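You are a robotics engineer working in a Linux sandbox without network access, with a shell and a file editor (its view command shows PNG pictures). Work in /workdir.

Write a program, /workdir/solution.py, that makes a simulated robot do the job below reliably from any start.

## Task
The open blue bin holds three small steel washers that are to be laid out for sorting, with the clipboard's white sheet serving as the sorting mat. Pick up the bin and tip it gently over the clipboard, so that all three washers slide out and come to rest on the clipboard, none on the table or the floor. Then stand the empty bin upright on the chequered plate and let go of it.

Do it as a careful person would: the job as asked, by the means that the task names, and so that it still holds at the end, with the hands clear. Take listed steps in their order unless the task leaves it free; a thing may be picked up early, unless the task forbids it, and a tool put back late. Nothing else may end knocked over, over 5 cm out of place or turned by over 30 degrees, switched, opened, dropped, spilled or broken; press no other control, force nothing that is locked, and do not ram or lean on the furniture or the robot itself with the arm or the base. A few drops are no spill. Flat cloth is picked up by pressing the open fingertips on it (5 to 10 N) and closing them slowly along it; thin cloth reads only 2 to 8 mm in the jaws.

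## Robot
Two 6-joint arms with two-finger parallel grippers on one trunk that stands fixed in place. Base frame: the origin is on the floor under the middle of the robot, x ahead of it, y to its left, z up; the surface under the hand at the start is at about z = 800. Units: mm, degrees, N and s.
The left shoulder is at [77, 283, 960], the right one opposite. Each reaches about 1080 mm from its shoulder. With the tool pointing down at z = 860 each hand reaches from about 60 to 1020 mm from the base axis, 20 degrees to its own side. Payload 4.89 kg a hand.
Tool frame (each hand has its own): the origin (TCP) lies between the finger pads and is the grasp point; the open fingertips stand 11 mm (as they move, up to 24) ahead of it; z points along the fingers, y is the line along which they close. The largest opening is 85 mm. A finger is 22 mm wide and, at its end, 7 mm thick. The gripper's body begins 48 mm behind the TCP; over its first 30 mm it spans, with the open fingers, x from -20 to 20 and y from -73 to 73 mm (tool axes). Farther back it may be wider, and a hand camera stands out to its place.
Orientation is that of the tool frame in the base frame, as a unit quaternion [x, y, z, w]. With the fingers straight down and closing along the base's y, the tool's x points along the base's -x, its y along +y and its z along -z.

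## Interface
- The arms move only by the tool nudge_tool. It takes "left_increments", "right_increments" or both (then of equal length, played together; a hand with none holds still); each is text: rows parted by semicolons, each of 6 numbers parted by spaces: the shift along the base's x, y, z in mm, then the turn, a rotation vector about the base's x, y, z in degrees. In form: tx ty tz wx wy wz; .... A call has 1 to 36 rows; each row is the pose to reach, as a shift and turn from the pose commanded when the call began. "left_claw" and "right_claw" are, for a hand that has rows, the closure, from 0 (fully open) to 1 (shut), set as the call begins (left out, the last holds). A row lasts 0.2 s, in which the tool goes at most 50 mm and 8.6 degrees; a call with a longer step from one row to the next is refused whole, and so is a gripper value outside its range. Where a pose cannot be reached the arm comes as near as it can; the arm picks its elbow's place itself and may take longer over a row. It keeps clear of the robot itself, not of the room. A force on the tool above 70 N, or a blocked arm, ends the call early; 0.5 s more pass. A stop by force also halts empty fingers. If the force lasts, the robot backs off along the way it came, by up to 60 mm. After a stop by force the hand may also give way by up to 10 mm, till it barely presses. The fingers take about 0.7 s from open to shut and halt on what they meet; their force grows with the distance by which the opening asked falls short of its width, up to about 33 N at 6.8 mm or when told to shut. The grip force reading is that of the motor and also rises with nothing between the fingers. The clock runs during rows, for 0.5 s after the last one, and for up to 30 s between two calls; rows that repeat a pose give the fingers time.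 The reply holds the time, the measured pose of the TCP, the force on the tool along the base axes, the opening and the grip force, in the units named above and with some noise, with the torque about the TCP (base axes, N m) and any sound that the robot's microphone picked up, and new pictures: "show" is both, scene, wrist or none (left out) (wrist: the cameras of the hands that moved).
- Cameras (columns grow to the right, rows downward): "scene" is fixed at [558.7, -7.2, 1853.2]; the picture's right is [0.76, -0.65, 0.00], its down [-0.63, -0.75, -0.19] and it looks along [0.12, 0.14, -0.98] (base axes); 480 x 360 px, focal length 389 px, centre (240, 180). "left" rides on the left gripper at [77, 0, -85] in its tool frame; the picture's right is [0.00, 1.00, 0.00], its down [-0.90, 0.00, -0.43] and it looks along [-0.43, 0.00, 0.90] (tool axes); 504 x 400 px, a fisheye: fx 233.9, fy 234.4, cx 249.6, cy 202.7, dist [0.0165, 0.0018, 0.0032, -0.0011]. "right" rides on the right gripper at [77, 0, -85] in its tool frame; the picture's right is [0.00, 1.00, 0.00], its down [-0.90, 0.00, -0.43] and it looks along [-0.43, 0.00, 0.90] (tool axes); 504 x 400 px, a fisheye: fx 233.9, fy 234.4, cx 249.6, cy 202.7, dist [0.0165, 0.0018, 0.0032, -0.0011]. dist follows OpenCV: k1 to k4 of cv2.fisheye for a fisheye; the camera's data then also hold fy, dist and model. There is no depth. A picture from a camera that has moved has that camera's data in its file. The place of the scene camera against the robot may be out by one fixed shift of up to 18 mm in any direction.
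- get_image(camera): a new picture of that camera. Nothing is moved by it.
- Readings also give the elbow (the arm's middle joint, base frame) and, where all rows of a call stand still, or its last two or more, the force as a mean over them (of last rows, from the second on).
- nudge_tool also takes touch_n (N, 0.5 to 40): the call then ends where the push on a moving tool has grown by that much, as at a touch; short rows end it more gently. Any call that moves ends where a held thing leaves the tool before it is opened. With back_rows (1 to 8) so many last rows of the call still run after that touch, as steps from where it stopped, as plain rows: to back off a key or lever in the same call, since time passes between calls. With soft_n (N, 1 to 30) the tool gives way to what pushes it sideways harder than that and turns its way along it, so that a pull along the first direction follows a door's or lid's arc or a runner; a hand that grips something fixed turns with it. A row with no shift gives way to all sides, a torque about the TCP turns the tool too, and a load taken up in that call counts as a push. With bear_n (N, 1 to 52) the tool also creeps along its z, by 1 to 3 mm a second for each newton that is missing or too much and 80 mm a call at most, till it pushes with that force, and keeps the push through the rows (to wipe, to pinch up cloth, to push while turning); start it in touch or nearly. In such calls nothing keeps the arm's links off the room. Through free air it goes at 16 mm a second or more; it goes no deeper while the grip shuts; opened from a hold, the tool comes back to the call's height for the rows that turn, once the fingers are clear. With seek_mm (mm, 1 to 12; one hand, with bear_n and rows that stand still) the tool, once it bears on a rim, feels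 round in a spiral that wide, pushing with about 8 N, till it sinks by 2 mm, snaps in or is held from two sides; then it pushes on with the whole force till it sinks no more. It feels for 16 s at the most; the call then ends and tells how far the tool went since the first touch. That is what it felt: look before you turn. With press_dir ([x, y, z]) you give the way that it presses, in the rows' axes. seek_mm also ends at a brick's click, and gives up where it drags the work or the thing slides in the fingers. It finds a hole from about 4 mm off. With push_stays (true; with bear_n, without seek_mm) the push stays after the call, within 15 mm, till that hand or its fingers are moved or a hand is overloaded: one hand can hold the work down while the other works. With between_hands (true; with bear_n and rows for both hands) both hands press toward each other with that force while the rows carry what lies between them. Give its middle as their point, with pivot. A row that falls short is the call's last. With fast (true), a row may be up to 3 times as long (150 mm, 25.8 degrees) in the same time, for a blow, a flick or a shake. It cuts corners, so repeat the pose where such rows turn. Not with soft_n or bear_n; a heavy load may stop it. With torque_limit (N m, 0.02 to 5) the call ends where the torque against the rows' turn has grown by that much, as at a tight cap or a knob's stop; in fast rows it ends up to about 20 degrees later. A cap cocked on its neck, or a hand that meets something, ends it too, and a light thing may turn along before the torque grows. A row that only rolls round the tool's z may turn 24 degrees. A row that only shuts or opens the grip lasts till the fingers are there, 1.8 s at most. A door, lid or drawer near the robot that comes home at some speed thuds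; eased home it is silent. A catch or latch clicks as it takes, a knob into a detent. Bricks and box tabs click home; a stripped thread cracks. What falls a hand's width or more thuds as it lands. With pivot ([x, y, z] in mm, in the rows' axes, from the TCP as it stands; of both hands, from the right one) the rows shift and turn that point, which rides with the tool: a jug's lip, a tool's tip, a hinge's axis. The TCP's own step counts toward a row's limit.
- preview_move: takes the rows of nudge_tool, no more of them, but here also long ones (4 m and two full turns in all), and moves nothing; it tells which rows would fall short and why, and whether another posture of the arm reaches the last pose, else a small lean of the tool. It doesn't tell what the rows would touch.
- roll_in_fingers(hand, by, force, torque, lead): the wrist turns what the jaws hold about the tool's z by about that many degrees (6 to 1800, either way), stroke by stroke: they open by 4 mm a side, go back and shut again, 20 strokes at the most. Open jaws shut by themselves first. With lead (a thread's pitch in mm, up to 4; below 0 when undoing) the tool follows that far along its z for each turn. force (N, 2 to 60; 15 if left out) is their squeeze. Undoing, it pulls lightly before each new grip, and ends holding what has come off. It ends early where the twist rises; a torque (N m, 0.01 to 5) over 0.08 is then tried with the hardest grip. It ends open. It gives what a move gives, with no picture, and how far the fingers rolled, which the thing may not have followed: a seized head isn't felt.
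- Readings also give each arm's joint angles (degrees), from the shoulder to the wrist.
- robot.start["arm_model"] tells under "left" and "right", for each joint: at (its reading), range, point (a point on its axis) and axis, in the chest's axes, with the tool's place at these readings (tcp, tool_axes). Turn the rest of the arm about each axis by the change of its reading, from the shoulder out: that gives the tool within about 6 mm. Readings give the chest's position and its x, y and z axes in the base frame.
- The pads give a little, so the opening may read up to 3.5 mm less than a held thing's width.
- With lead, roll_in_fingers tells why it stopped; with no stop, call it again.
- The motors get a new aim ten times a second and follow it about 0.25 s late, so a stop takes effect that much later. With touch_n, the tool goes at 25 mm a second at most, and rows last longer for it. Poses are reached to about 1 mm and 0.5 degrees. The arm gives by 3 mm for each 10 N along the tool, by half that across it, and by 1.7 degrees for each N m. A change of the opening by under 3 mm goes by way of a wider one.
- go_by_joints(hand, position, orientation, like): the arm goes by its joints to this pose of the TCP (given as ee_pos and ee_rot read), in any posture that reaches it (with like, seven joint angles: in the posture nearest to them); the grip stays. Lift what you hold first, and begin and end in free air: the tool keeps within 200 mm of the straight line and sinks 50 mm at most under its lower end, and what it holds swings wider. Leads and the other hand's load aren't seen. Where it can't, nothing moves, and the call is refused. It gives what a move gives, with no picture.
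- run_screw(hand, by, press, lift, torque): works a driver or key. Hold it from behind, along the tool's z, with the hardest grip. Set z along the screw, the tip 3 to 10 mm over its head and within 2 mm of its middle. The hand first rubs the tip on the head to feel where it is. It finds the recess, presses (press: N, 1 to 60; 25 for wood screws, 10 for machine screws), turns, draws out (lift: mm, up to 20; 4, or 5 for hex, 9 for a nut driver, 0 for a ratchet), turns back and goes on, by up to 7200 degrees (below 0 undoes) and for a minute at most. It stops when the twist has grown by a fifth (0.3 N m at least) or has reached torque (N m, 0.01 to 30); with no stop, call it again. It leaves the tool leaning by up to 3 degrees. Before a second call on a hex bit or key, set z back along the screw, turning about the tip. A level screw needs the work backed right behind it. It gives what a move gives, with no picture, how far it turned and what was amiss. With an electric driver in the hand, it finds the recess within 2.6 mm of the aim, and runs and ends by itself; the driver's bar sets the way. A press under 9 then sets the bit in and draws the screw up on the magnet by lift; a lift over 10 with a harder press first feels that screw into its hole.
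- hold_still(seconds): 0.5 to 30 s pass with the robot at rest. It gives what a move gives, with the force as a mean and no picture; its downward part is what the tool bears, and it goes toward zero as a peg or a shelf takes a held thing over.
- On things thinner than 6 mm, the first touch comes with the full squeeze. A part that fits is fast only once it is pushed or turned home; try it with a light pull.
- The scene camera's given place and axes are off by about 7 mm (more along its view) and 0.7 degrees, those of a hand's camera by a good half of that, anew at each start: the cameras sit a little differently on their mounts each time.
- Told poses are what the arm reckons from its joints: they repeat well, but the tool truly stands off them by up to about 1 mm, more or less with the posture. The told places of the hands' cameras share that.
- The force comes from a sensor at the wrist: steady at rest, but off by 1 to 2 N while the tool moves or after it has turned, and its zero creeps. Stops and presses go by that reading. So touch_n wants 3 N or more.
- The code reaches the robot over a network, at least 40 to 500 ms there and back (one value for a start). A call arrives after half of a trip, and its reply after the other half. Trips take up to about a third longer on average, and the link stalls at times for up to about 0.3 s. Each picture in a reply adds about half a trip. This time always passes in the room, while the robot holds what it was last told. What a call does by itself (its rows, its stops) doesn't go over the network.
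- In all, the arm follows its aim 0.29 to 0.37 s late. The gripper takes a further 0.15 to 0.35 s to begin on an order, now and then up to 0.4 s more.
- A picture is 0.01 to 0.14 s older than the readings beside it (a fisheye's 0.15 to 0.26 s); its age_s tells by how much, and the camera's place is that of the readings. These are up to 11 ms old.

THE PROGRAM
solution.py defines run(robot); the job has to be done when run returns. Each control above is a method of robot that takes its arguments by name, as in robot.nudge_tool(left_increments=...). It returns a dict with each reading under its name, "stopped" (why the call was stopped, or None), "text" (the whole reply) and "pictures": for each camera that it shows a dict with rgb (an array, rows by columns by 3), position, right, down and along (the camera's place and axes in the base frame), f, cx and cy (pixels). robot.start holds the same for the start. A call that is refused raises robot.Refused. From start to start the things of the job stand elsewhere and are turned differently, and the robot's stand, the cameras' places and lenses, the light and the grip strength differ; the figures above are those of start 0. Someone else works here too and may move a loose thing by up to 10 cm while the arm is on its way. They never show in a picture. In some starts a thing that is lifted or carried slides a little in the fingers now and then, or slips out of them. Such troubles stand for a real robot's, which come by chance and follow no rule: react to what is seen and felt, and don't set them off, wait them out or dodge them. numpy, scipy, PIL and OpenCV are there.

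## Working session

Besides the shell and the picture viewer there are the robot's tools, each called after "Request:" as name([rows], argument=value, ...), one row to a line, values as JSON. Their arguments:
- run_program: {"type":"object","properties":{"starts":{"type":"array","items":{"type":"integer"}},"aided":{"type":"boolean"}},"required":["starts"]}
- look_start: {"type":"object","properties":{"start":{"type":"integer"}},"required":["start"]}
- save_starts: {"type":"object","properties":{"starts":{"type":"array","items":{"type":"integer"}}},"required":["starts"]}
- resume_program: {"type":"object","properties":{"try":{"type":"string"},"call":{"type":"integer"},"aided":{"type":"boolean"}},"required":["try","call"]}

Start 0 reads:
time: 0.0
left_ee_pos: [655.8, 360.0, 1103.1]
left_ee_rot: [0.0, 1.0, 0.0, -0.001]
left_contact_force: [0.0, 0.0, 0.0]
left_ft_torque: [0.0, 0.0, 0.0]
left_finger_gap: 85.3
left_grip_force: 0.0
left_joint angles: [-7.2, 12.7, 0.0, 81.6, 94.2, 90.0, -7.2]
left_elbow: [153.1, 424.9, 1375.0]
right_ee_pos: [535.2, -166.5, 1132.7]
right_ee_rot: [0.001, 1.0, 0.0, 0.0]
right_contact_force: [0.0, 0.0, 0.0]
right_ft_torque: [0.0, 0.0, 0.0]
right_finger_gap: 85.3
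right_grip_force: 0.0
right_joint angles: [13.7, 4.0, 0.0, 87.3, 91.3, 90.0, 13.7]
right_elbow: [87.0, -406.0, 1384.0]
chest position: [-0.0, -0.0, 959.8]
chest axes: [[1.0, -0.0002, 0.0], [0.0002, 1.0, 0.0], [0.0, 0.0, 1.0]]
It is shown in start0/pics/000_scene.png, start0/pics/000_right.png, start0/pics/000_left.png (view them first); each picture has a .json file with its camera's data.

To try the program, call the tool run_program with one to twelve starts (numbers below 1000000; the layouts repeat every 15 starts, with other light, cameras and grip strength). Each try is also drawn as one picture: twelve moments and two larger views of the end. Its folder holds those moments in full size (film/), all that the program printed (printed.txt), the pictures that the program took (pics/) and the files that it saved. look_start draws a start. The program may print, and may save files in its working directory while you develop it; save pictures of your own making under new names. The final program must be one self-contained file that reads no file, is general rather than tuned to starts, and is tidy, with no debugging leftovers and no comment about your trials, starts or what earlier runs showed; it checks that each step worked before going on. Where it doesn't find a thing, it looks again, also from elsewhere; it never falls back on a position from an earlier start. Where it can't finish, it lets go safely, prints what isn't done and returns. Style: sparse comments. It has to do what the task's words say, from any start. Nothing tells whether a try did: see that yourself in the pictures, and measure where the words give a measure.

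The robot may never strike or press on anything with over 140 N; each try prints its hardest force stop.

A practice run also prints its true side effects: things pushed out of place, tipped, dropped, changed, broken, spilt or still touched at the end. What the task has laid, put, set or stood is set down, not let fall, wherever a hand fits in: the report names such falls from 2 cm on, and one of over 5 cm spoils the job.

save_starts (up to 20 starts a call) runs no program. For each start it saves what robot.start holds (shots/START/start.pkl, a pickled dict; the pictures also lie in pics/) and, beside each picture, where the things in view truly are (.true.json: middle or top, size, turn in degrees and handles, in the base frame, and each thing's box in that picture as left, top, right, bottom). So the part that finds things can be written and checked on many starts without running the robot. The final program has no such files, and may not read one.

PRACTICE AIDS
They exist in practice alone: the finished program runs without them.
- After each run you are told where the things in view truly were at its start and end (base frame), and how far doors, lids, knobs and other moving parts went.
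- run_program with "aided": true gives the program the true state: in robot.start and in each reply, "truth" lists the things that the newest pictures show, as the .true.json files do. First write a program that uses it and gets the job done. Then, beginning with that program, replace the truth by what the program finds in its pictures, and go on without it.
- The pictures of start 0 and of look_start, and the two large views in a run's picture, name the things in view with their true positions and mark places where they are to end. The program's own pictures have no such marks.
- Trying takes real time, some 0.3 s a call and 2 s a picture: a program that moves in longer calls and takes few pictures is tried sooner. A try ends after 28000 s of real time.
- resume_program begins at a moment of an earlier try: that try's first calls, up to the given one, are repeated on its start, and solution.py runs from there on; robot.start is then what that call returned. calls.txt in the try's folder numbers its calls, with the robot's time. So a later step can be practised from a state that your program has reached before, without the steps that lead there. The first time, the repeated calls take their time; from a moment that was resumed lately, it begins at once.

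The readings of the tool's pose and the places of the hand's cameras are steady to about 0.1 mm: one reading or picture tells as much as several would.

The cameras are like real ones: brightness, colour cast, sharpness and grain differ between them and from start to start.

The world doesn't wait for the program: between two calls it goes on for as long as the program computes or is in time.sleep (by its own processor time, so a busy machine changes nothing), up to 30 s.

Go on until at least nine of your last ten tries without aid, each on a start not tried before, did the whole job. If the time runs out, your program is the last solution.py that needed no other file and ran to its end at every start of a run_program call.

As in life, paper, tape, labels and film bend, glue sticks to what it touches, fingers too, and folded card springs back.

```bash
cd /workdir; ls -laR . | head -50; cat start0/pics/*.json; nproc; python3 -c "import cv2, scipy, numpy; print(cv2.__version__, scipy.__version__, numpy.__version__)"; pip list 2>/dev/null | head -60
```

```text
.:
total 16
drwxr-xr-x  4 agent agent 4096 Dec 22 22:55 .
drwxr-xr-x 22 root  root  4096 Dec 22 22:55 ..
drwxr-xr-x  2 agent agent 4096 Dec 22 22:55 pics
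drwxr-xr-x  3 agent agent 4096 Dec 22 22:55 start0

./pics:
total 8
drwxr-xr-x 2 agent agent 4096 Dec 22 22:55 .
drwxr-xr-x 4 agent agent 4096 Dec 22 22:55 ..

./start0:
total 12
drwxr-xr-x 3 agent agent 4096 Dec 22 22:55 .
drwxr-xr-x 4 agent agent 4096 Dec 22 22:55 ..
drwxr-xr-x 2 agent agent 4096 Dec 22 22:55 pics

./start0/pics:
total 772
drwxr-xr-x 2 agent agent   4096 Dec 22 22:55 .
drwxr-xr-x 3 agent agent   4096 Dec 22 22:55 ..
-rw-r--r-- 1 agent agent    268 Jan  1  1970 000_left.json
-rw-r--r-- 1 agent agent 273344 Jan  1  1970 000_left.png
-rw-r--r-- 1 agent agent    271 Jan  1  1970 000_right.json
-rw-r--r-- 1 agent agent 231452 Jan  1  1970 000_right.png
-rw-r--r-- 1 agent agent    195 Jan  1  1970 000_scene.json
-rw-r--r-- 1 agent agent 259140 Jan  1  1970 000_scene.png
{"position": [577.3, 360.5, 1188.0], "right": [-0.001, 1.0, 0.0008], "down": [0.9031, 0.0005, 0.4295], "along": [0.4295, 0.0011, -0.9031], "f": 233.9, "cx": 249.6, "cy": 202.7, "fy": 234.4, "dist": [0.0165, 0.0018, 0.0032, -0.0011], "model": "fisheye", "age_s": 0.237}{"position": [457.3, -166.3, 1217.4], "right": [-0.0002, 1.0, 0.0014], "down": [0.9026, -0.0004, 0.4305], "along": [0.4305, 0.0014, -0.9026], "f": 233.9, "cx": 249.6, "cy": 202.7, "fy": 234.4, "dist": [0.0165, 0.0018, 0.0032, -0.0011], "model": "fisheye", "age_s": 0.226}{"position": [558.7, -7.2, 1853.2], "right": [0.7631, -0.6463, 0.0], "down": [-0.6348, -0.7494, -0.1883], "along": [0.1217, 0.1437, -0.9821], "f": 389.4, "cx": 240.0, "cy": 180.0, "age_s": 0.051}2
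4.12.0 1.16.1 2.3.5
```

View /workdir/start0/pics/000_scene.png

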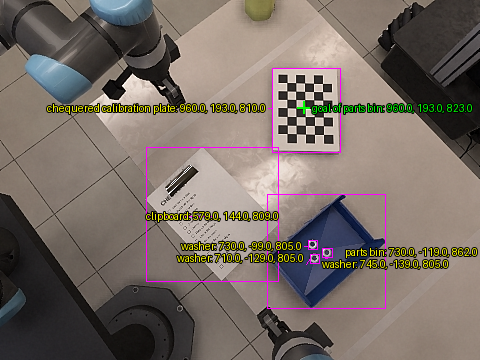

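View /workdir/start0/pics/000_right.png

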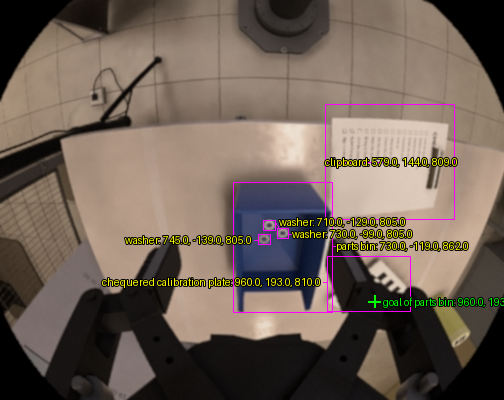

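View /workdir/start0/pics/000_left.png

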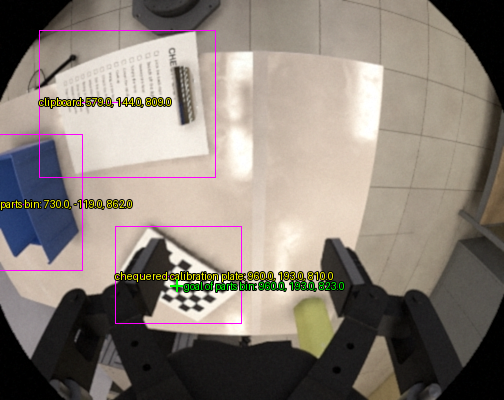

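Request:
save_starts(starts=[0,1,2,3,4,5,6,7,8,9,10,11,12,13,14])

```text
shots/0: start.pkl, pics/000_scene.true.json, pics/000_right.true.json, pics/000_left.true.json
shots/1: start.pkl, pics/000_scene.true.json, pics/000_right.true.json, pics/000_left.true.json
shots/2: start.pkl, pics/000_scene.true.json, pics/000_right.true.json, pics/000_left.true.json
shots/3: start.pkl, pics/000_scene.true.json, pics/000_right.true.json, pics/000_left.true.json
shots/4: start.pkl, pics/000_scene.true.json, pics/000_right.true.json, pics/000_left.true.json
shots/5: start.pkl, pics/000_scene.true.json, pics/000_right.true.json, pics/000_left.true.json
shots/6: start.pkl, pics/000_scene.true.json, pics/000_right.true.json, pics/000_left.true.json
shots/7: start.pkl, pics/000_scene.true.json, pics/000_right.true.json, pics/000_left.true.json
shots/8: start.pkl, pics/000_scene.true.json, pics/000_right.true.json, pics/000_left.true.json
shots/9: start.pkl, pics/000_scene.true.json, pics/000_right.true.json, pics/000_left.true.json
shots/10: start.pkl, pics/000_scene.true.json, pics/000_right.true.json, pics/000_left.true.json
shots/11: start.pkl, pics/000_scene.true.json, pics/000_right.true.json, pics/000_left.true.json
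shots/12: start.pkl, pics/000_scene.true.json, pics/000_right.true.json, pics/000_left.true.json
shots/13: start.pkl, pics/000_scene.true.json, pics/000_right.true.json, pics/000_left.true.json
shots/14: start.pkl, pics/000_scene.true.json, pics/000_right.true.json, pics/000_left.true.json
```

```bash
cd /workdir; ls shots/0 shots/0/pics; cat shots/0/pics/*.true.json; python3 -c "
import pickle
s=pickle.load(open('shots/0/start.pkl','rb'))
for k,v in s.items():
    if k=='pictures':
        for c,p in v.items(): print(c,{a:(b if a!='rgb' else b.shape) for a,b in p.items()})
    else: print(k,v)
"; pip list 2>/dev/null; python3 -V; free -g
```

```text
shots/0:
pics
start.pkl

shots/0/pics:
000_left.json
000_left.png
000_left.true.json
000_right.json
000_right.png
000_right.true.json
000_scene.json
000_scene.png
000_scene.true.json
{"time_s": 0.0, "things": [{"name": "parts bin", "centre": [730.0, -119.0, 862.0], "size": [150.0, 235.0, 125.0], "yaw": 90.0, "tilt": 0, "foot_top_z": [800.0, 925.0], "handles": [[844.0, -119.0, 865.0]], "box": [-21, 134, 82, 270]}, {"name": "clipboard", "centre": [579.0, 144.0, 809.0], "size": [200.0, 280.0, 18.0], "yaw": 5.0, "tilt": 0, "foot_top_z": [800.0, 818.0], "box": [39, 30, 215, 177]}, {"name": "washer", "centre": [745.0, -139.0, 805.0], "size": [24.0, 24.0, 3.0], "yaw": -90.0, "tilt": 0, "foot_top_z": [804.0, 807.0]}, {"name": "washer", "centre": [730.0, -99.0, 805.0], "size": [24.0, 24.0, 3.0], "yaw": -90.0, "tilt": 0, "foot_top_z": [804.0, 807.0]}, {"name": "washer", "centre": [710.0, -129.0, 805.0], "size": [24.0, 24.0, 3.0], "yaw": -90.0, "tilt": 0, "foot_top_z": [804.0, 807.0]}, {"name": "chequered calibration plate", "centre": [960.0, 193.0, 810.0], "size": [244.0, 184.0, 20.0], "yaw": 49.0, "tilt": 0, "foot_top_z": [800.0, 820.0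], "box": [115, 226, 241, 323]}]}{"time_s": 0.0, "things": [{"name": "parts bin", "centre": [730.0, -119.0, 862.0], "size": [150.0, 235.0, 125.0], "yaw": 90.0, "tilt": 0, "foot_top_z": [800.0, 925.0], "handles": [[844.0, -119.0, 865.0]], "box": [233, 182, 332, 312]}, {"name": "clipboard", "centre": [579.0, 144.0, 809.0], "size": [200.0, 280.0, 18.0], "yaw": 5.0, "tilt": 0, "foot_top_z": [800.0, 818.0], "box": [325, 104, 454, 219]}, {"name": "washer", "centre": [745.0, -139.0, 805.0], "size": [24.0, 24.0, 3.0], "yaw": -90.0, "tilt": 0, "foot_top_z": [804.0, 807.0], "box": [258, 234, 270, 244]}, {"name": "washer", "centre": [730.0, -99.0, 805.0], "size": [24.0, 24.0, 3.0], "yaw": -90.0, "tilt": 0, "foot_top_z": [804.0, 807.0], "box": [277, 228, 288, 238]}, {"name": "washer", "centre": [710.0, -129.0, 805.0], "size": [24.0, 24.0, 3.0], "yaw": -90.0, "tilt": 0, "foot_top_z": [804.0, 807.0], "box": [263, 220, 275, 230]}, {"name": "chequered calibration plate", "centre": [960.0, 193.0, 810.0], "size": [244.0, 184.0, 20.0], "yaw": 49.0, "tilt": 0, "foot_top_z": [800.0, 820.0], "box": [327, 256, 410, 311]}]}{"time_s": 0.0, "things": [{"name": "parts bin", "centre": [730.0, -119.0, 862.0], "size": [150.0, 235.0, 125.0], "yaw": 90.0, "tilt": 0, "foot_top_z": [800.0, 925.0], "handles": [[844.0, -119.0, 865.0]], "box": [267, 194, 385, 308]}, {"name": "clipboard", "centre": [579.0, 144.0, 809.0], "size": [200.0, 280.0, 18.0], "yaw": 5.0, "tilt": 0, "foot_top_z": [800.0, 818.0], "box": [146, 147, 278, 281]}, {"name": "washer", "centre": [745.0, -139.0, 805.0], "size": [24.0, 24.0, 3.0], "yaw": -90.0, "tilt": 0, "foot_top_z": [804.0, 807.0], "box": [322, 248, 332, 257]}, {"name": "washer", "centre": [730.0, -99.0, 805.0], "size": [24.0, 24.0, 3.0], "yaw": -90.0, "tilt": 0, "foot_top_z":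 [804.0, 807.0], "box": [308, 240, 317, 249]}, {"name": "washer", "centre": [710.0, -129.0, 805.0], "size": [24.0, 24.0, 3.0], "yaw": -90.0, "tilt": 0, "foot_top_z": [804.0, 807.0], "box": [310, 254, 319, 263]}, {"name": "chequered calibration plate", "centre": [960.0, 193.0, 810.0], "size": [244.0, 184.0, 20.0], "yaw": 49.0, "tilt": 0, "foot_top_z": [800.0, 820.0], "box": [272, 68, 340, 152]}]}stopped None
text time: 0.0
left_ee_pos: [655.8, 360.0, 1103.1]
left_ee_rot: [0.0, 1.0, 0.0, -0.001]
left_contact_force: [0.0, 0.0, 0.0]
left_ft_torque: [0.0, 0.0, 0.0]
left_finger_gap: 85.3
left_grip_force: 0.0
left_joint angles: [-7.2, 12.7, 0.0, 81.6, 94.2, 90.0, -7.2]
left_elbow: [153.1, 424.9, 1375.0]
right_ee_pos: [535.2, -166.5, 1132.7]
right_ee_rot: [0.001, 1.0, 0.0, 0.0]
right_contact_force: [0.0, 0.0, 0.0]
right_ft_torque: [0.0, 0.0, 0.0]
right_finger_gap: 85.3
right_grip_force: 0.0
right_joint angles: [13.7, 4.0, 0.0, 87.3, 91.3, 90.0, 13.7]
right_elbow: [87.0, -406.0, 1384.0]
chest position: [-0.0, -0.0, 959.8]
chest axes: [[1.0, -0.0002, 0.0], [0.0002, 1.0, 0.0], [0.0, 0.0, 1.0]]
time 0.0
left_ee_pos [655.8, 360.0, 1103.1]
left_ee_rot [0.0, 1.0, 0.0, -0.001]
left_contact_force [0.0, 0.0, 0.0]
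left_ft_torque [0.0, 0.0, 0.0]
left_finger_gap 85.3
left_grip_force 0.0
left_joint angles [-7.2, 12.7, 0.0, 81.6, 94.2, 90.0, -7.2]
left_elbow [153.1, 424.9, 1375.0]
right_ee_pos [535.2, -166.5, 1132.7]
right_ee_rot [0.001, 1.0, 0.0, 0.0]
right_contact_force [0.0, 0.0, 0.0]
right_ft_torque [0.0, 0.0, 0.0]
right_finger_gap 85.3
right_grip_force 0.0
right_joint angles [13.7, 4.0, 0.0, 87.3, 91.3, 90.0, 13.7]
right_elbow [87.0, -406.0, 1384.0]
chest position [-0.0, -0.0, 959.8]
chest axes [[1.0, -0.0002, 0.0], [0.0002, 1.0, 0.0], [0.0, 0.0, 1.0]]
scene {'position': array([ 558.7,   -7.2, 1853.2]), 'right': array([ 0.7631, -0.6463,  0.    ]), 'down': array([-0.6348, -0.7494, -0.1883]), 'along': array([ 0.1217,  0.1437, -0.9821]), 'f': 389.4, 'cx': 240.0, 'cy': 180.0, 'age_s': 0.051, 'rgb': (360, 480, 3)}
right {'position': array([ 457.3, -166.3, 1217.4]), 'right': array([-2.0e-04,  1.0e+00,  1.4e-03]), 'down': array([ 9.026e-01, -4.000e-04,  4.305e-01]), 'along': array([ 0.4305,  0.0014, -0.9026]), 'f': 233.9, 'cx': 249.6, 'cy': 202.7, 'fy': 234.4, 'dist': array([ 0.0165,  0.0018,  0.0032, -0.0011]), 'model': 'fisheye', 'age_s': 0.226, 'rgb': (400, 504, 3)}
left {'position': array([ 577.3,  360.5, 1188. ]), 'right': array([-1.e-03,  1.e+00,  8.e-04]), 'down': array([9.031e-01, 5.000e-04, 4.295e-01]), 'along': array([ 0.4295,  0.0011, -0.9031]), 'f': 233.9, 'cx': 249.6, 'cy': 202.7, 'fy': 234.4, 'dist': array([ 0.0165,  0.0018,  0.0032, -0.0011]), 'model': 'fisheye', 'age_s': 0.237, 'rgb': (400, 504, 3)}
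arm_model {'left': {'at': [-7.19, 12.65, 0.0, 81.62, 94.19, 90.01, -7.18], 'range': [[-170.0, 170.0], [-95.0, 112.0], [0.0, 0.0], [2.0, 164.0], [-66.0, 273.0], [-170.0, 170.0], [-175.0, 175.0]], 'point': [[60.0, 420.0, 0.0], [77.3, 283.1, 0.0], [77.3, 283.1, 0.0], [153.2, 424.7, 414.7], [541.1, 473.6, 385.5], [557.0, 347.6, 385.5], [656.0, 360.1, 285.3]], 'axis': [[0.0, 0.0, -1.0], [-0.1251, 0.9921, 0.0], [0.0, 0.0, 0.0], [-0.1251, 0.9921, 0.0], [0.1251, -0.9921, 0.0], [0.9921, 0.1251, -0.0014], [0.0014, 0.0, 1.0]], 'slides': [False, False, False, False, False, False, False], 'tcp': [655.8, 360.1, 143.3], 'tool_axes': [[-1.0, -0.0001, 0.0014], [-0.0001, 1.0, 0.0], [-0.0014, 0.0, -1.0]]}, 'right': {'at': [13.66, 4.02, 0.0, 87.32, 91.33, 89.97, 13.71], 'range': [[-170.0, 170.0], [-95.0, 112.0], [0.0, 0.0], [2.0, 164.0], [-66.0, 273.0], [-170.0, 170.0], [-175.0, 175.0]], 'point': [[60.0, -420.0, 0.0], [27.4, -285.9, 0.0], [27.4, -285.9, 0.0], [87.3, -406.2, 424.0], [468.1, -313.6, 414.8], [438.1, -190.2, 414.8], [535.2, -166.6, 314.8]], 'axis': [[0.0, 0.0, 1.0], [-0.2361, 0.9717, 0.0], [0.0, 0.0, 0.0], [-0.2361, 0.9717, 0.0], [0.2361, -0.9717, 0.0], [-0.9717, -0.2361, 0.0002], [-0.0003, 0.0005, -1.0]], 'slides': [False, False, False, False, False, False, False], 'tcp': [535.2, -166.5, 172.7], 'tool_axes': [[-1.0, 0.0009, 0.0003], [0.0009, 1.0, 0.0005], [-0.0003, 0.0005, -1.0]]}}
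Python 3.13.15
               total        used        free      shared  buff/cache   available
Mem:               3           0           3           0           0           3
Swap:              0           0           0
```

```bash
cd /workdir; mkdir -p v; python3 -c "
import pickle,cv2,numpy as np
ims=[]
for i in range(15):
    s=pickle.load(open(f'shots/{i}/start.pkl','rb'))
    im=s['pictures']['scene']['rgb'][:,:,::-1].copy()
    cv2.putText(im,str(i),(5,25),0,1,(0,255,255),2)
    ims.append(im)
ims.append(ims[0]*0)
cv2.imwrite('v/all_scene.png',np.vstack([np.hstack(ims[i*4:i*4+4]) for i in range(4)]))
"
```

```text
(no output)
```

View /workdir/v/all_scene.png

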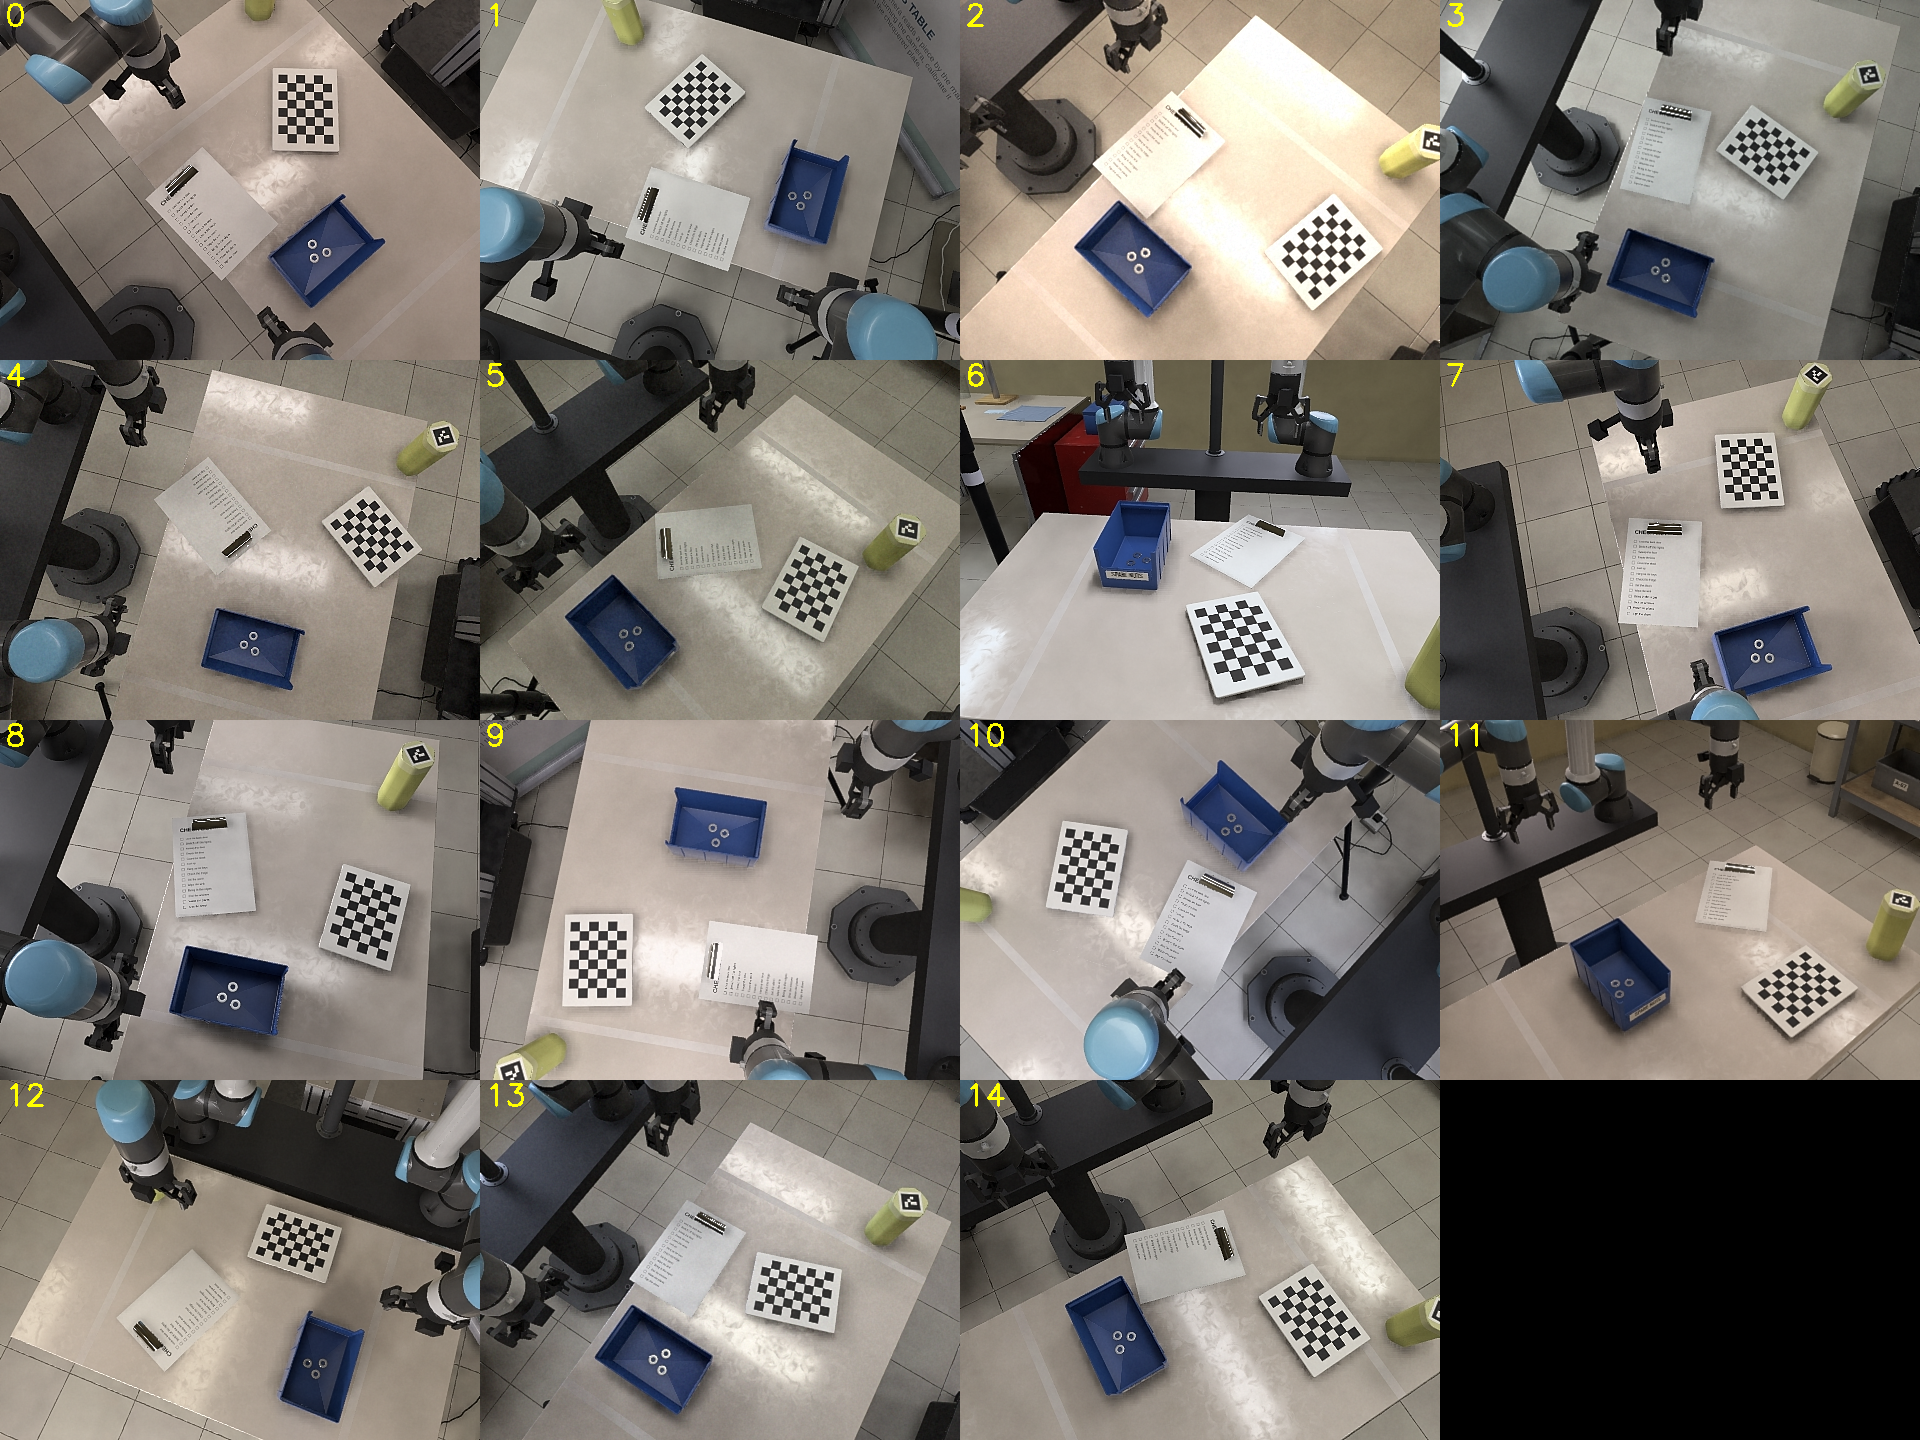

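```bash
cd /workdir; python3 -c "
import pickle,json,numpy as np
for i in range(15):
    s=pickle.load(open(f'shots/{i}/start.pkl','rb'))
    T={}
    for c in ['scene','left','right']:
        for t in json.load(open(f'shots/{i}/pics/000_{c}.true.json'))['things']:
            T[(t['name'],tuple(t['centre']))]=t
    print('---',i,'L',s['left_ee_pos'],'R',s['right_ee_pos'],s['chest position'],s['pictures']['scene']['position'],s['pictures']['scene']['f'], s['left_ee_rot'],s['right_ee_rot'])
    for t in T.values():
        print('  ',t['name'][:12],t['centre'],t['size'],t['yaw'],t.get('handles'),t['foot_top_z'])
"
python3 -c "
import pickle,cv2,numpy as np
for c in ['left','right']:
  ims=[]
  for i in range(15):
    s=pickle.load(open(f'shots/{i}/start.pkl','rb'))
    im=s['pictures'][c]['rgb'][:,:,::-1].copy()
    cv2.putText(im,str(i),(5,25),0,1,(0,255,255),2)
    ims.append(im)
  ims.append(ims[0]*0)
  cv2.imwrite(f'v/all_{c}.png',np.vstack([np.hstack(ims[i*4:i*4+4]) for i in range(4)]))
"
```

```text
--- 0 L [655.8, 360.0, 1103.1] R [535.2, -166.5, 1132.7] [-0.0, -0.0, 959.8] [ 558.7   -7.2 1853.2] 389.4 [0.0, 1.0, 0.0, -0.001] [0.001, 1.0, 0.0, 0.0]
   parts bin [730.0, -119.0, 862.0] [150.0, 235.0, 125.0] 90.0 [[844.0, -119.0, 865.0]] [800.0, 925.0]
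   clipboard [579.0, 144.0, 809.0] [200.0, 280.0, 18.0] 5.0 None [800.0, 818.0]
   washer [745.0, -139.0, 805.0] [24.0, 24.0, 3.0] -90.0 None [804.0, 807.0]
   washer [730.0, -99.0, 805.0] [24.0, 24.0, 3.0] -90.0 None [804.0, 807.0]
   washer [710.0, -129.0, 805.0] [24.0, 24.0, 3.0] -90.0 None [804.0, 807.0]
   chequered ca [960.0, 193.0, 810.0] [244.0, 184.0, 20.0] 49.0 None [800.0, 820.0]
--- 1 L [459.5, 117.1, 1169.4] R [479.2, -290.5, 1176.5] [-0.1, 0.1, 959.9] [ 509.3 -115.2 1824.5] 368.7 [0.0, 1.0, 0.0, 0.0] [-0.001, 1.0, 0.0, 0.0]
   parts bin [730.0, -271.0, 862.0] [150.0, 235.0, 125.0] 90.0 [[844.0, -271.0, 865.0]] [800.0, 925.0]
   clipboard [581.0, 13.0, 809.0] [200.0, 280.0, 18.0] 0.0 None [800.0, 818.0]
   washer [745.0, -291.0, 805.0] [24.0, 24.0, 3.0] -90.0 None [804.0, 807.0]
   washer [730.0, -251.0, 805.0] [24.0, 24.0, 3.0] -90.0 None [804.0, 807.0]
   washer [710.0, -281.0, 805.0] [24.0, 24.0, 3.0] -90.0 None [804.0, 807.0]
   chequered ca [914.0, 101.0, 810.0] [244.0, 184.0, 20.0] -26.0 None [800.0, 820.0]Traceback (most recent call last):
  File "<string>", line 11, in <module>
    print('  ',t['name'][:12],t['centre'],t['size'],t['yaw'],t.get('handles'),t['foot_top_z'])
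                                          ~^^^^^^^^
KeyError: 'size'
```

View /workdir/v/all_right.png

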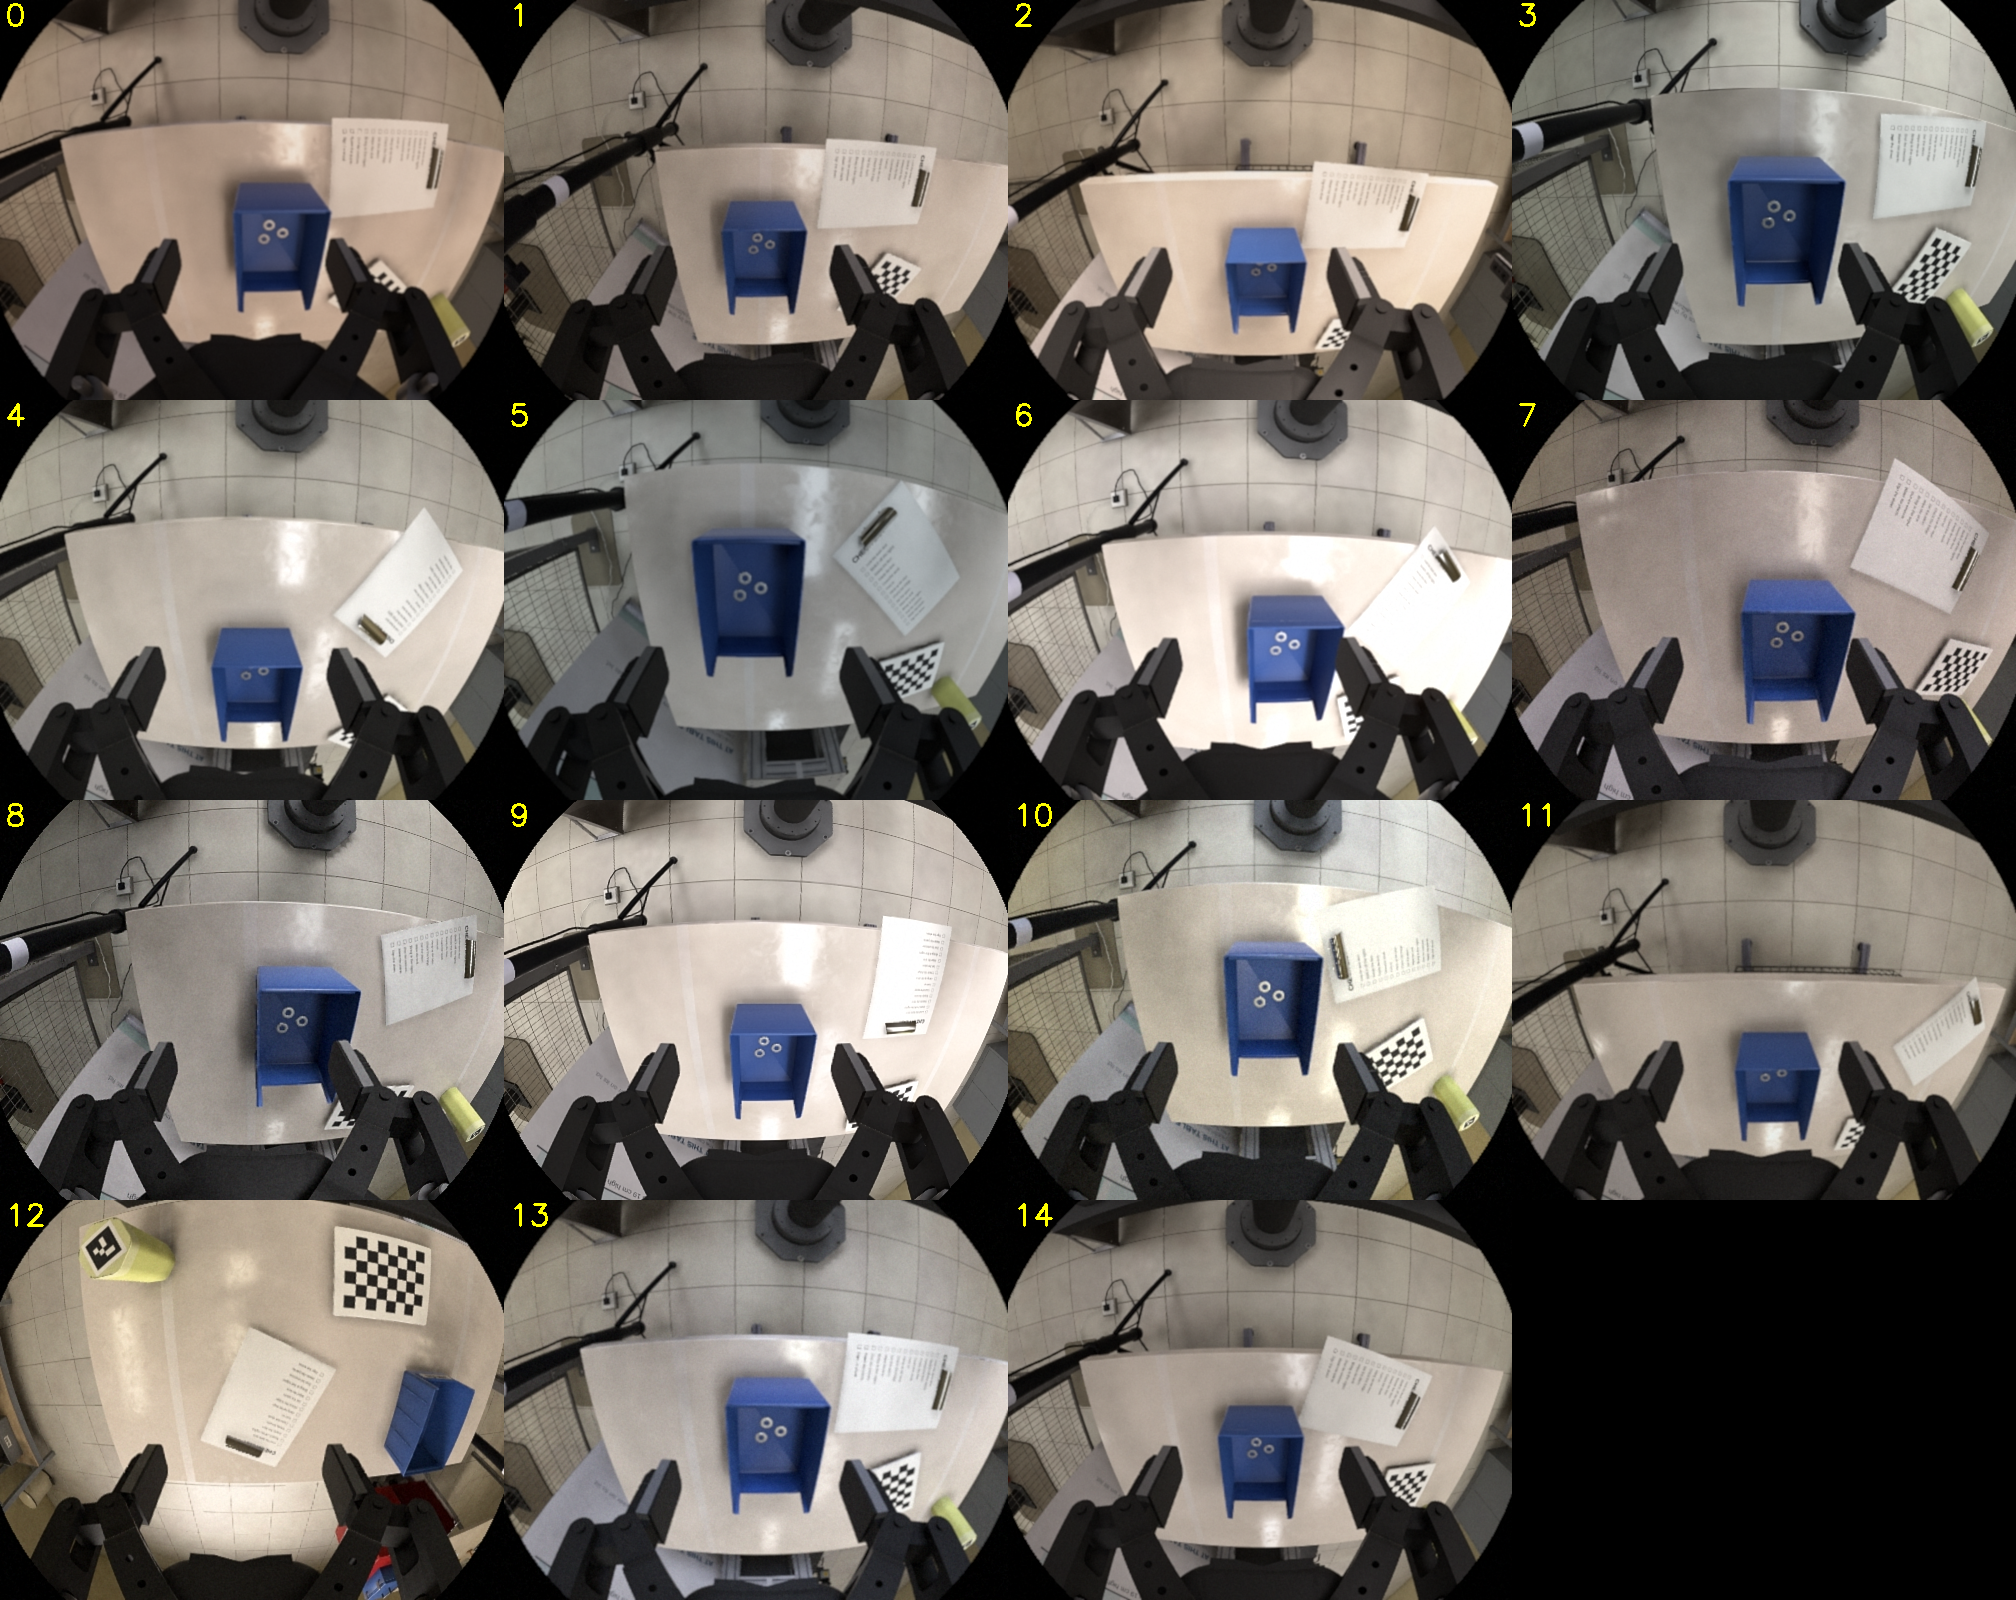

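```bash
cd /workdir; python3 -c "
import pickle,json,numpy as np
for i in range(15):
    s=pickle.load(open(f'shots/{i}/start.pkl','rb'))
    T={}
    for c in ['scene','left','right']:
        for t in json.load(open(f'shots/{i}/pics/000_{c}.true.json'))['things']:
            if 'size' not in t: print(c,t); continue
            T[(t['name'],tuple(t['centre']))]=t
    print('---',i,'L',s['left_ee_pos'],'R',s['right_ee_pos'],s['chest position'][2],s['pictures']['scene']['position'],s['pictures']['scene']['f'], s['pictures']['right']['f'],s['pictures']['right']['rgb'].shape)
    for t in T.values():
        if t['name']!='washer': print('  ',t['name'][:12],t['centre'],t['size'],t['yaw'],t.get('handles'),t['foot_top_z'])
"

```

```text
--- 0 L [655.8, 360.0, 1103.1] R [535.2, -166.5, 1132.7] 959.8 [ 558.7   -7.2 1853.2] 389.4 233.9 (400, 504, 3)
   parts bin [730.0, -119.0, 862.0] [150.0, 235.0, 125.0] 90.0 [[844.0, -119.0, 865.0]] [800.0, 925.0]
   clipboard [579.0, 144.0, 809.0] [200.0, 280.0, 18.0] 5.0 None [800.0, 818.0]
   chequered ca [960.0, 193.0, 810.0] [244.0, 184.0, 20.0] 49.0 None [800.0, 820.0]
scene {'name': 'upper clamp knob', 'centre': [589.0, -645.0, 1109.0], 'handles': [[593.0, -643.0, 1109.0]], 'moves': 'turns', 'axis': [0.85, 0.52, 0.0], 'pivot': [562.0, -662.0, 1109.0], 'now': 0.0, 'shut_open': [0.0, 180.0]}
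left {'name': 'upper clamp knob', 'centre': [589.0, -645.0, 1109.0], 'handles': [[593.0, -643.0, 1109.0]], 'moves': 'turns', 'axis': [0.85, 0.52, 0.0], 'pivot': [562.0, -662.0, 1109.0], 'now': 0.0, 'shut_open': [0.0, 180.0]}
right {'name': 'upper clamp knob', 'centre': [589.0, -645.0, 1109.0], 'handles': [[593.0, -643.0, 1109.0]], 'moves': 'turns', 'axis': [0.85, 0.52, 0.0], 'pivot': [562.0, -662.0, 1109.0], 'now': 0.0, 'shut_open': [0.0, 180.0], 'box': [-7, 251, 32, 301]}
--- 1 L [459.5, 117.1, 1169.4] R [479.2, -290.5, 1176.5] 959.9 [ 509.3 -115.2 1824.5] 368.7 233.9 (400, 504, 3)
   parts bin [730.0, -271.0, 862.0] [150.0, 235.0, 125.0] 90.0 [[844.0, -271.0, 865.0]] [800.0, 925.0]
   clipboard [581.0, 13.0, 809.0] [200.0, 280.0, 18.0] 0.0 None [800.0, 818.0]
   chequered ca [914.0, 101.0, 810.0] [244.0, 184.0, 20.0] -26.0 None [800.0, 820.0]
--- 2 L [537.2, 283.1, 1119.0] R [470.5, -59.5, 1164.6] 960.0 [ 914.6   43.2 1888.4] 419.8 233.9 (400, 504, 3)
   parts bin [780.0, -39.0, 862.0] [150.0, 235.0, 125.0] 90.0 [[894.0, -39.0, 865.0]] [800.0, 925.0]
   clipboard [626.0, 208.0, 809.0] [200.0, 280.0, 18.0] -3.0 None [800.0, 818.0]
   chequered ca [1116.0, 286.0, 810.0] [244.0, 184.0, 20.0] 80.0 None [800.0, 820.0]
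--- 3 L [547.4, 117.3, 1145.7] R [542.9, -409.3, 1109.1] 960.0 [ 713.4 -322.2 1823.5] 353.2 233.9 (400, 504, 3)
   parts bin [680.0, -375.0, 862.0] [150.0, 235.0, 125.0] 90.0 [[794.0, -375.0, 865.0]] [800.0, 925.0]
   clipboard [570.0, -35.0, 809.0] [200.0, 280.0, 18.0] 6.0 None [800.0, 818.0]
   chequered ca [856.0, 47.0, 810.0] [244.0, 184.0, 20.0] -19.0 None [800.0, 820.0]
--- 4 L [487.6, 276.3, 1167.7] R [538.1, -156.3, 1128.7] 959.8 [ 752.6  -41.7 1906.9] 378.2 233.9 (400, 504, 3)
   parts bin [828.0, -140.0, 862.0] [150.0, 235.0, 125.0] 90.0 [[942.0, -140.0, 865.0]] [800.0, 925.0]
   clipboard [629.0, 187.0, 809.0] [200.0, 280.0, 18.0] -126.0 None [800.0, 818.0]
   chequered ca [1093.0, 244.0, 810.0] [244.0, 184.0, 20.0] 142.0 None [800.0, 820.0]
--- 5 L [567.5, 220.4, 1159.9] R [583.1, -253.8, 1148.5] 959.8 [ 955.  -197.6 1790.1] 365.0 233.9 (400, 504, 3)
   parts bin [680.0, -261.0, 862.0] [150.0, 235.0, 125.0] 90.0 [[794.0, -261.0, 865.0]] [800.0, 925.0]
   clipboard [623.0, 70.0, 809.0] [200.0, 280.0, 18.0] 140.0 None [800.0, 818.0]
   chequered ca [937.0, 171.0, 810.0] [244.0, 184.0, 20.0] 103.0 None [800.0, 820.0]
--- 6 L [526.7, 191.7, 1110.2] R [510.7, -230.1, 1128.5] 960.1 [1520.2   58.1 1439.1] 365.1 233.9 (400, 504, 3)
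   parts bin [730.0, -170.0, 862.0] [150.0, 235.0, 125.0] 90.0 [[844.0, -170.0, 865.0]] [800.0, 925.0]
   clipboard [630.0, 143.0, 809.0] [200.0, 280.0, 18.0] 54.0 None [800.0, 818.0]
   chequered ca [988.0, 108.0, 810.0] [244.0, 184.0, 20.0] 20.0 None [800.0, 820.0]
--- 7 L [581.8, 258.1, 1145.5] R [564.0, -236.4, 1100.0] 960.1 [ 532.4 -146.9 1818.1] 379.3 233.9 (400, 504, 3)
   parts bin [745.0, -190.0, 862.0] [150.0, 235.0, 125.0] 90.0 [[859.0, -190.0, 865.0]] [800.0, 925.0]
   clipboard [555.0, 94.0, 809.0] [200.0, 280.0, 18.0] -19.0 None [800.0, 818.0]
   chequered ca [879.0, 312.0, 810.0] [244.0, 184.0, 20.0] 77.0 None [800.0, 820.0]
--- 8 L [523.7, 200.6, 1121.3] R [574.2, -315.4, 1124.5] 960.1 [ 782.4 -336.4 1827.4] 410.1 233.9 (400, 504, 3)
   parts bin [730.0, -231.0, 862.0] [150.0, 235.0, 125.0] 90.0 [[844.0, -231.0, 865.0]] [800.0, 925.0]
   clipboard [604.0, 112.0, 809.0] [200.0, 280.0, 18.0] 17.0 None [800.0, 818.0]
   chequered ca [1028.0, 34.0, 810.0] [244.0, 184.0, 20.0] -98.0 None [800.0, 820.0]
--- 9 L [631.2, 312.2, 1127.9] R [532.8, -174.0, 1165.3] 959.9 [ 733.2  147.4 1869.4] 391.0 233.9 (400, 504, 3)
   parts bin [784.0, -140.0, 862.0] [150.0, 235.0, 125.0] 90.0 [[898.0, -140.0, 865.0]] [800.0, 925.0]
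   clipboard [621.0, 199.0, 809.0] [200.0, 280.0, 18.0] -89.0 None [800.0, 818.0]
   chequered ca [1041.0, 247.0, 810.0] [244.0, 184.0, 20.0] -80.0 None [800.0, 820.0]
--- 10 L [503.5, 246.1, 1129.4] R [557.3, -205.1, 1173.0] 960.1 [ 506.9  130.6 1822.7] 376.2 233.9 (400, 504, 3)
   parts bin [680.0, -179.0, 862.0] [150.0, 235.0, 125.0] 90.0 [[794.0, -179.0, 865.0]] [800.0, 925.0]
   clipboard [555.0, 73.0, 809.0] [200.0, 280.0, 18.0] -162.0 None [800.0, 818.0]
   chequered ca [876.0, 178.0, 810.0] [244.0, 184.0, 20.0] 126.0 None [800.0, 820.0]
--- 11 L [612.9, 460.8, 1106.8] R [472.7, -38.4, 1139.6] 959.9 [1497.1 -372.9 1862.8] 494.5 233.9 (400, 504, 3)
   parts bin [780.0, -9.0, 862.0] [150.0, 235.0, 125.0] 90.0 [[894.0, -9.0, 865.0]] [800.0, 925.0]
   clipboard [693.0, 473.0, 809.0] [200.0, 280.0, 18.0] 41.0 None [800.0, 818.0]
   chequered ca [1073.0, 341.0, 810.0] [244.0, 184.0, 20.0] 88.0 None [800.0, 820.0]
--- 12 L [537.5, 277.1, 1155.8] R [492.5, -266.3, 1193.8] 960.0 [ 764.    -7.7 1914.1] 386.7 233.9 (400, 504, 3)
   parts bin [670.0, 187.0, 862.0] [150.0, 235.0, 125.0] -90.0 [[556.0, 187.0, 865.0]] [800.0, 925.0]
   clipboard [659.0, -232.0, 809.0] [200.0, 280.0, 18.0] -115.0 None [800.0, 818.0]
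   chequered ca [349.0, 22.0, 810.0] [244.0, 184.0, 20.0] -89.0 None [800.0, 820.0]
   yellow cylin [330.0, -453.0, 896.0] [87.0, 81.0, 192.0] 90.0 None [800.0, 992.0]
--- 13 L [523.4, 201.0, 1178.7] R [515.0, -221.3, 1135.7] 960.1 [ 844.2 -184.6 1799.5] 363.5 233.9 (400, 504, 3)
   parts bin [687.0, -190.0, 862.0] [150.0, 235.0, 125.0] 90.0 [[801.0, -190.0, 865.0]] [800.0, 925.0]
   clipboard [587.0, 100.0, 809.0] [200.0, 280.0, 18.0] 0.0 None [800.0, 818.0]
   chequered ca [896.0, 155.0, 810.0] [244.0, 184.0, 20.0] 19.0 None [800.0, 820.0]
--- 14 L [596.5, 483.0, 1103.4] R [471.1, -55.8, 1173.5] 960.0 [ 949.7   39.4 1802.3] 384.4 233.9 (400, 504, 3)
   parts bin [730.0, -53.0, 862.0] [150.0, 235.0, 125.0] 90.0 [[844.0, -53.0, 865.0]] [800.0, 925.0]
   clipboard [601.0, 203.0, 809.0] [200.0, 280.0, 18.0] -14.0 None [800.0, 818.0]
   chequered ca [927.0, 401.0, 810.0] [244.0, 184.0, 20.0] -178.0 None [800.0, 820.0]
```

```bash
cd /workdir; python3 -c "
import pickle,cv2,numpy as np
def g(i,c,box,k):
    s=pickle.load(open(f'shots/{i}/start.pkl','rb'))
    im=s['pictures'][c]['rgb'][box[1]:box[3],box[0]:box[2],::-1]
    im=(255*(im/255.)**0.7).astype('uint8')
    return cv2.resize(im,None,fx=k,fy=k,interpolation=cv2.INTER_CUBIC)
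cv2.imwrite('v/z.png',np.vstack([np.hstack([g(6,'scene',(110,125,230,245),5),g(11,'scene',(120,190,240,310),5),g(12,'right',(370,160,490,280),5)]),np.hstack([g(3,'right',(200,150,350,300),4),g(9,'scene',(170,40,320,190),4),g(5,'right',(170,125,320,275),4)])]))
"
```

```text
(no output)
```

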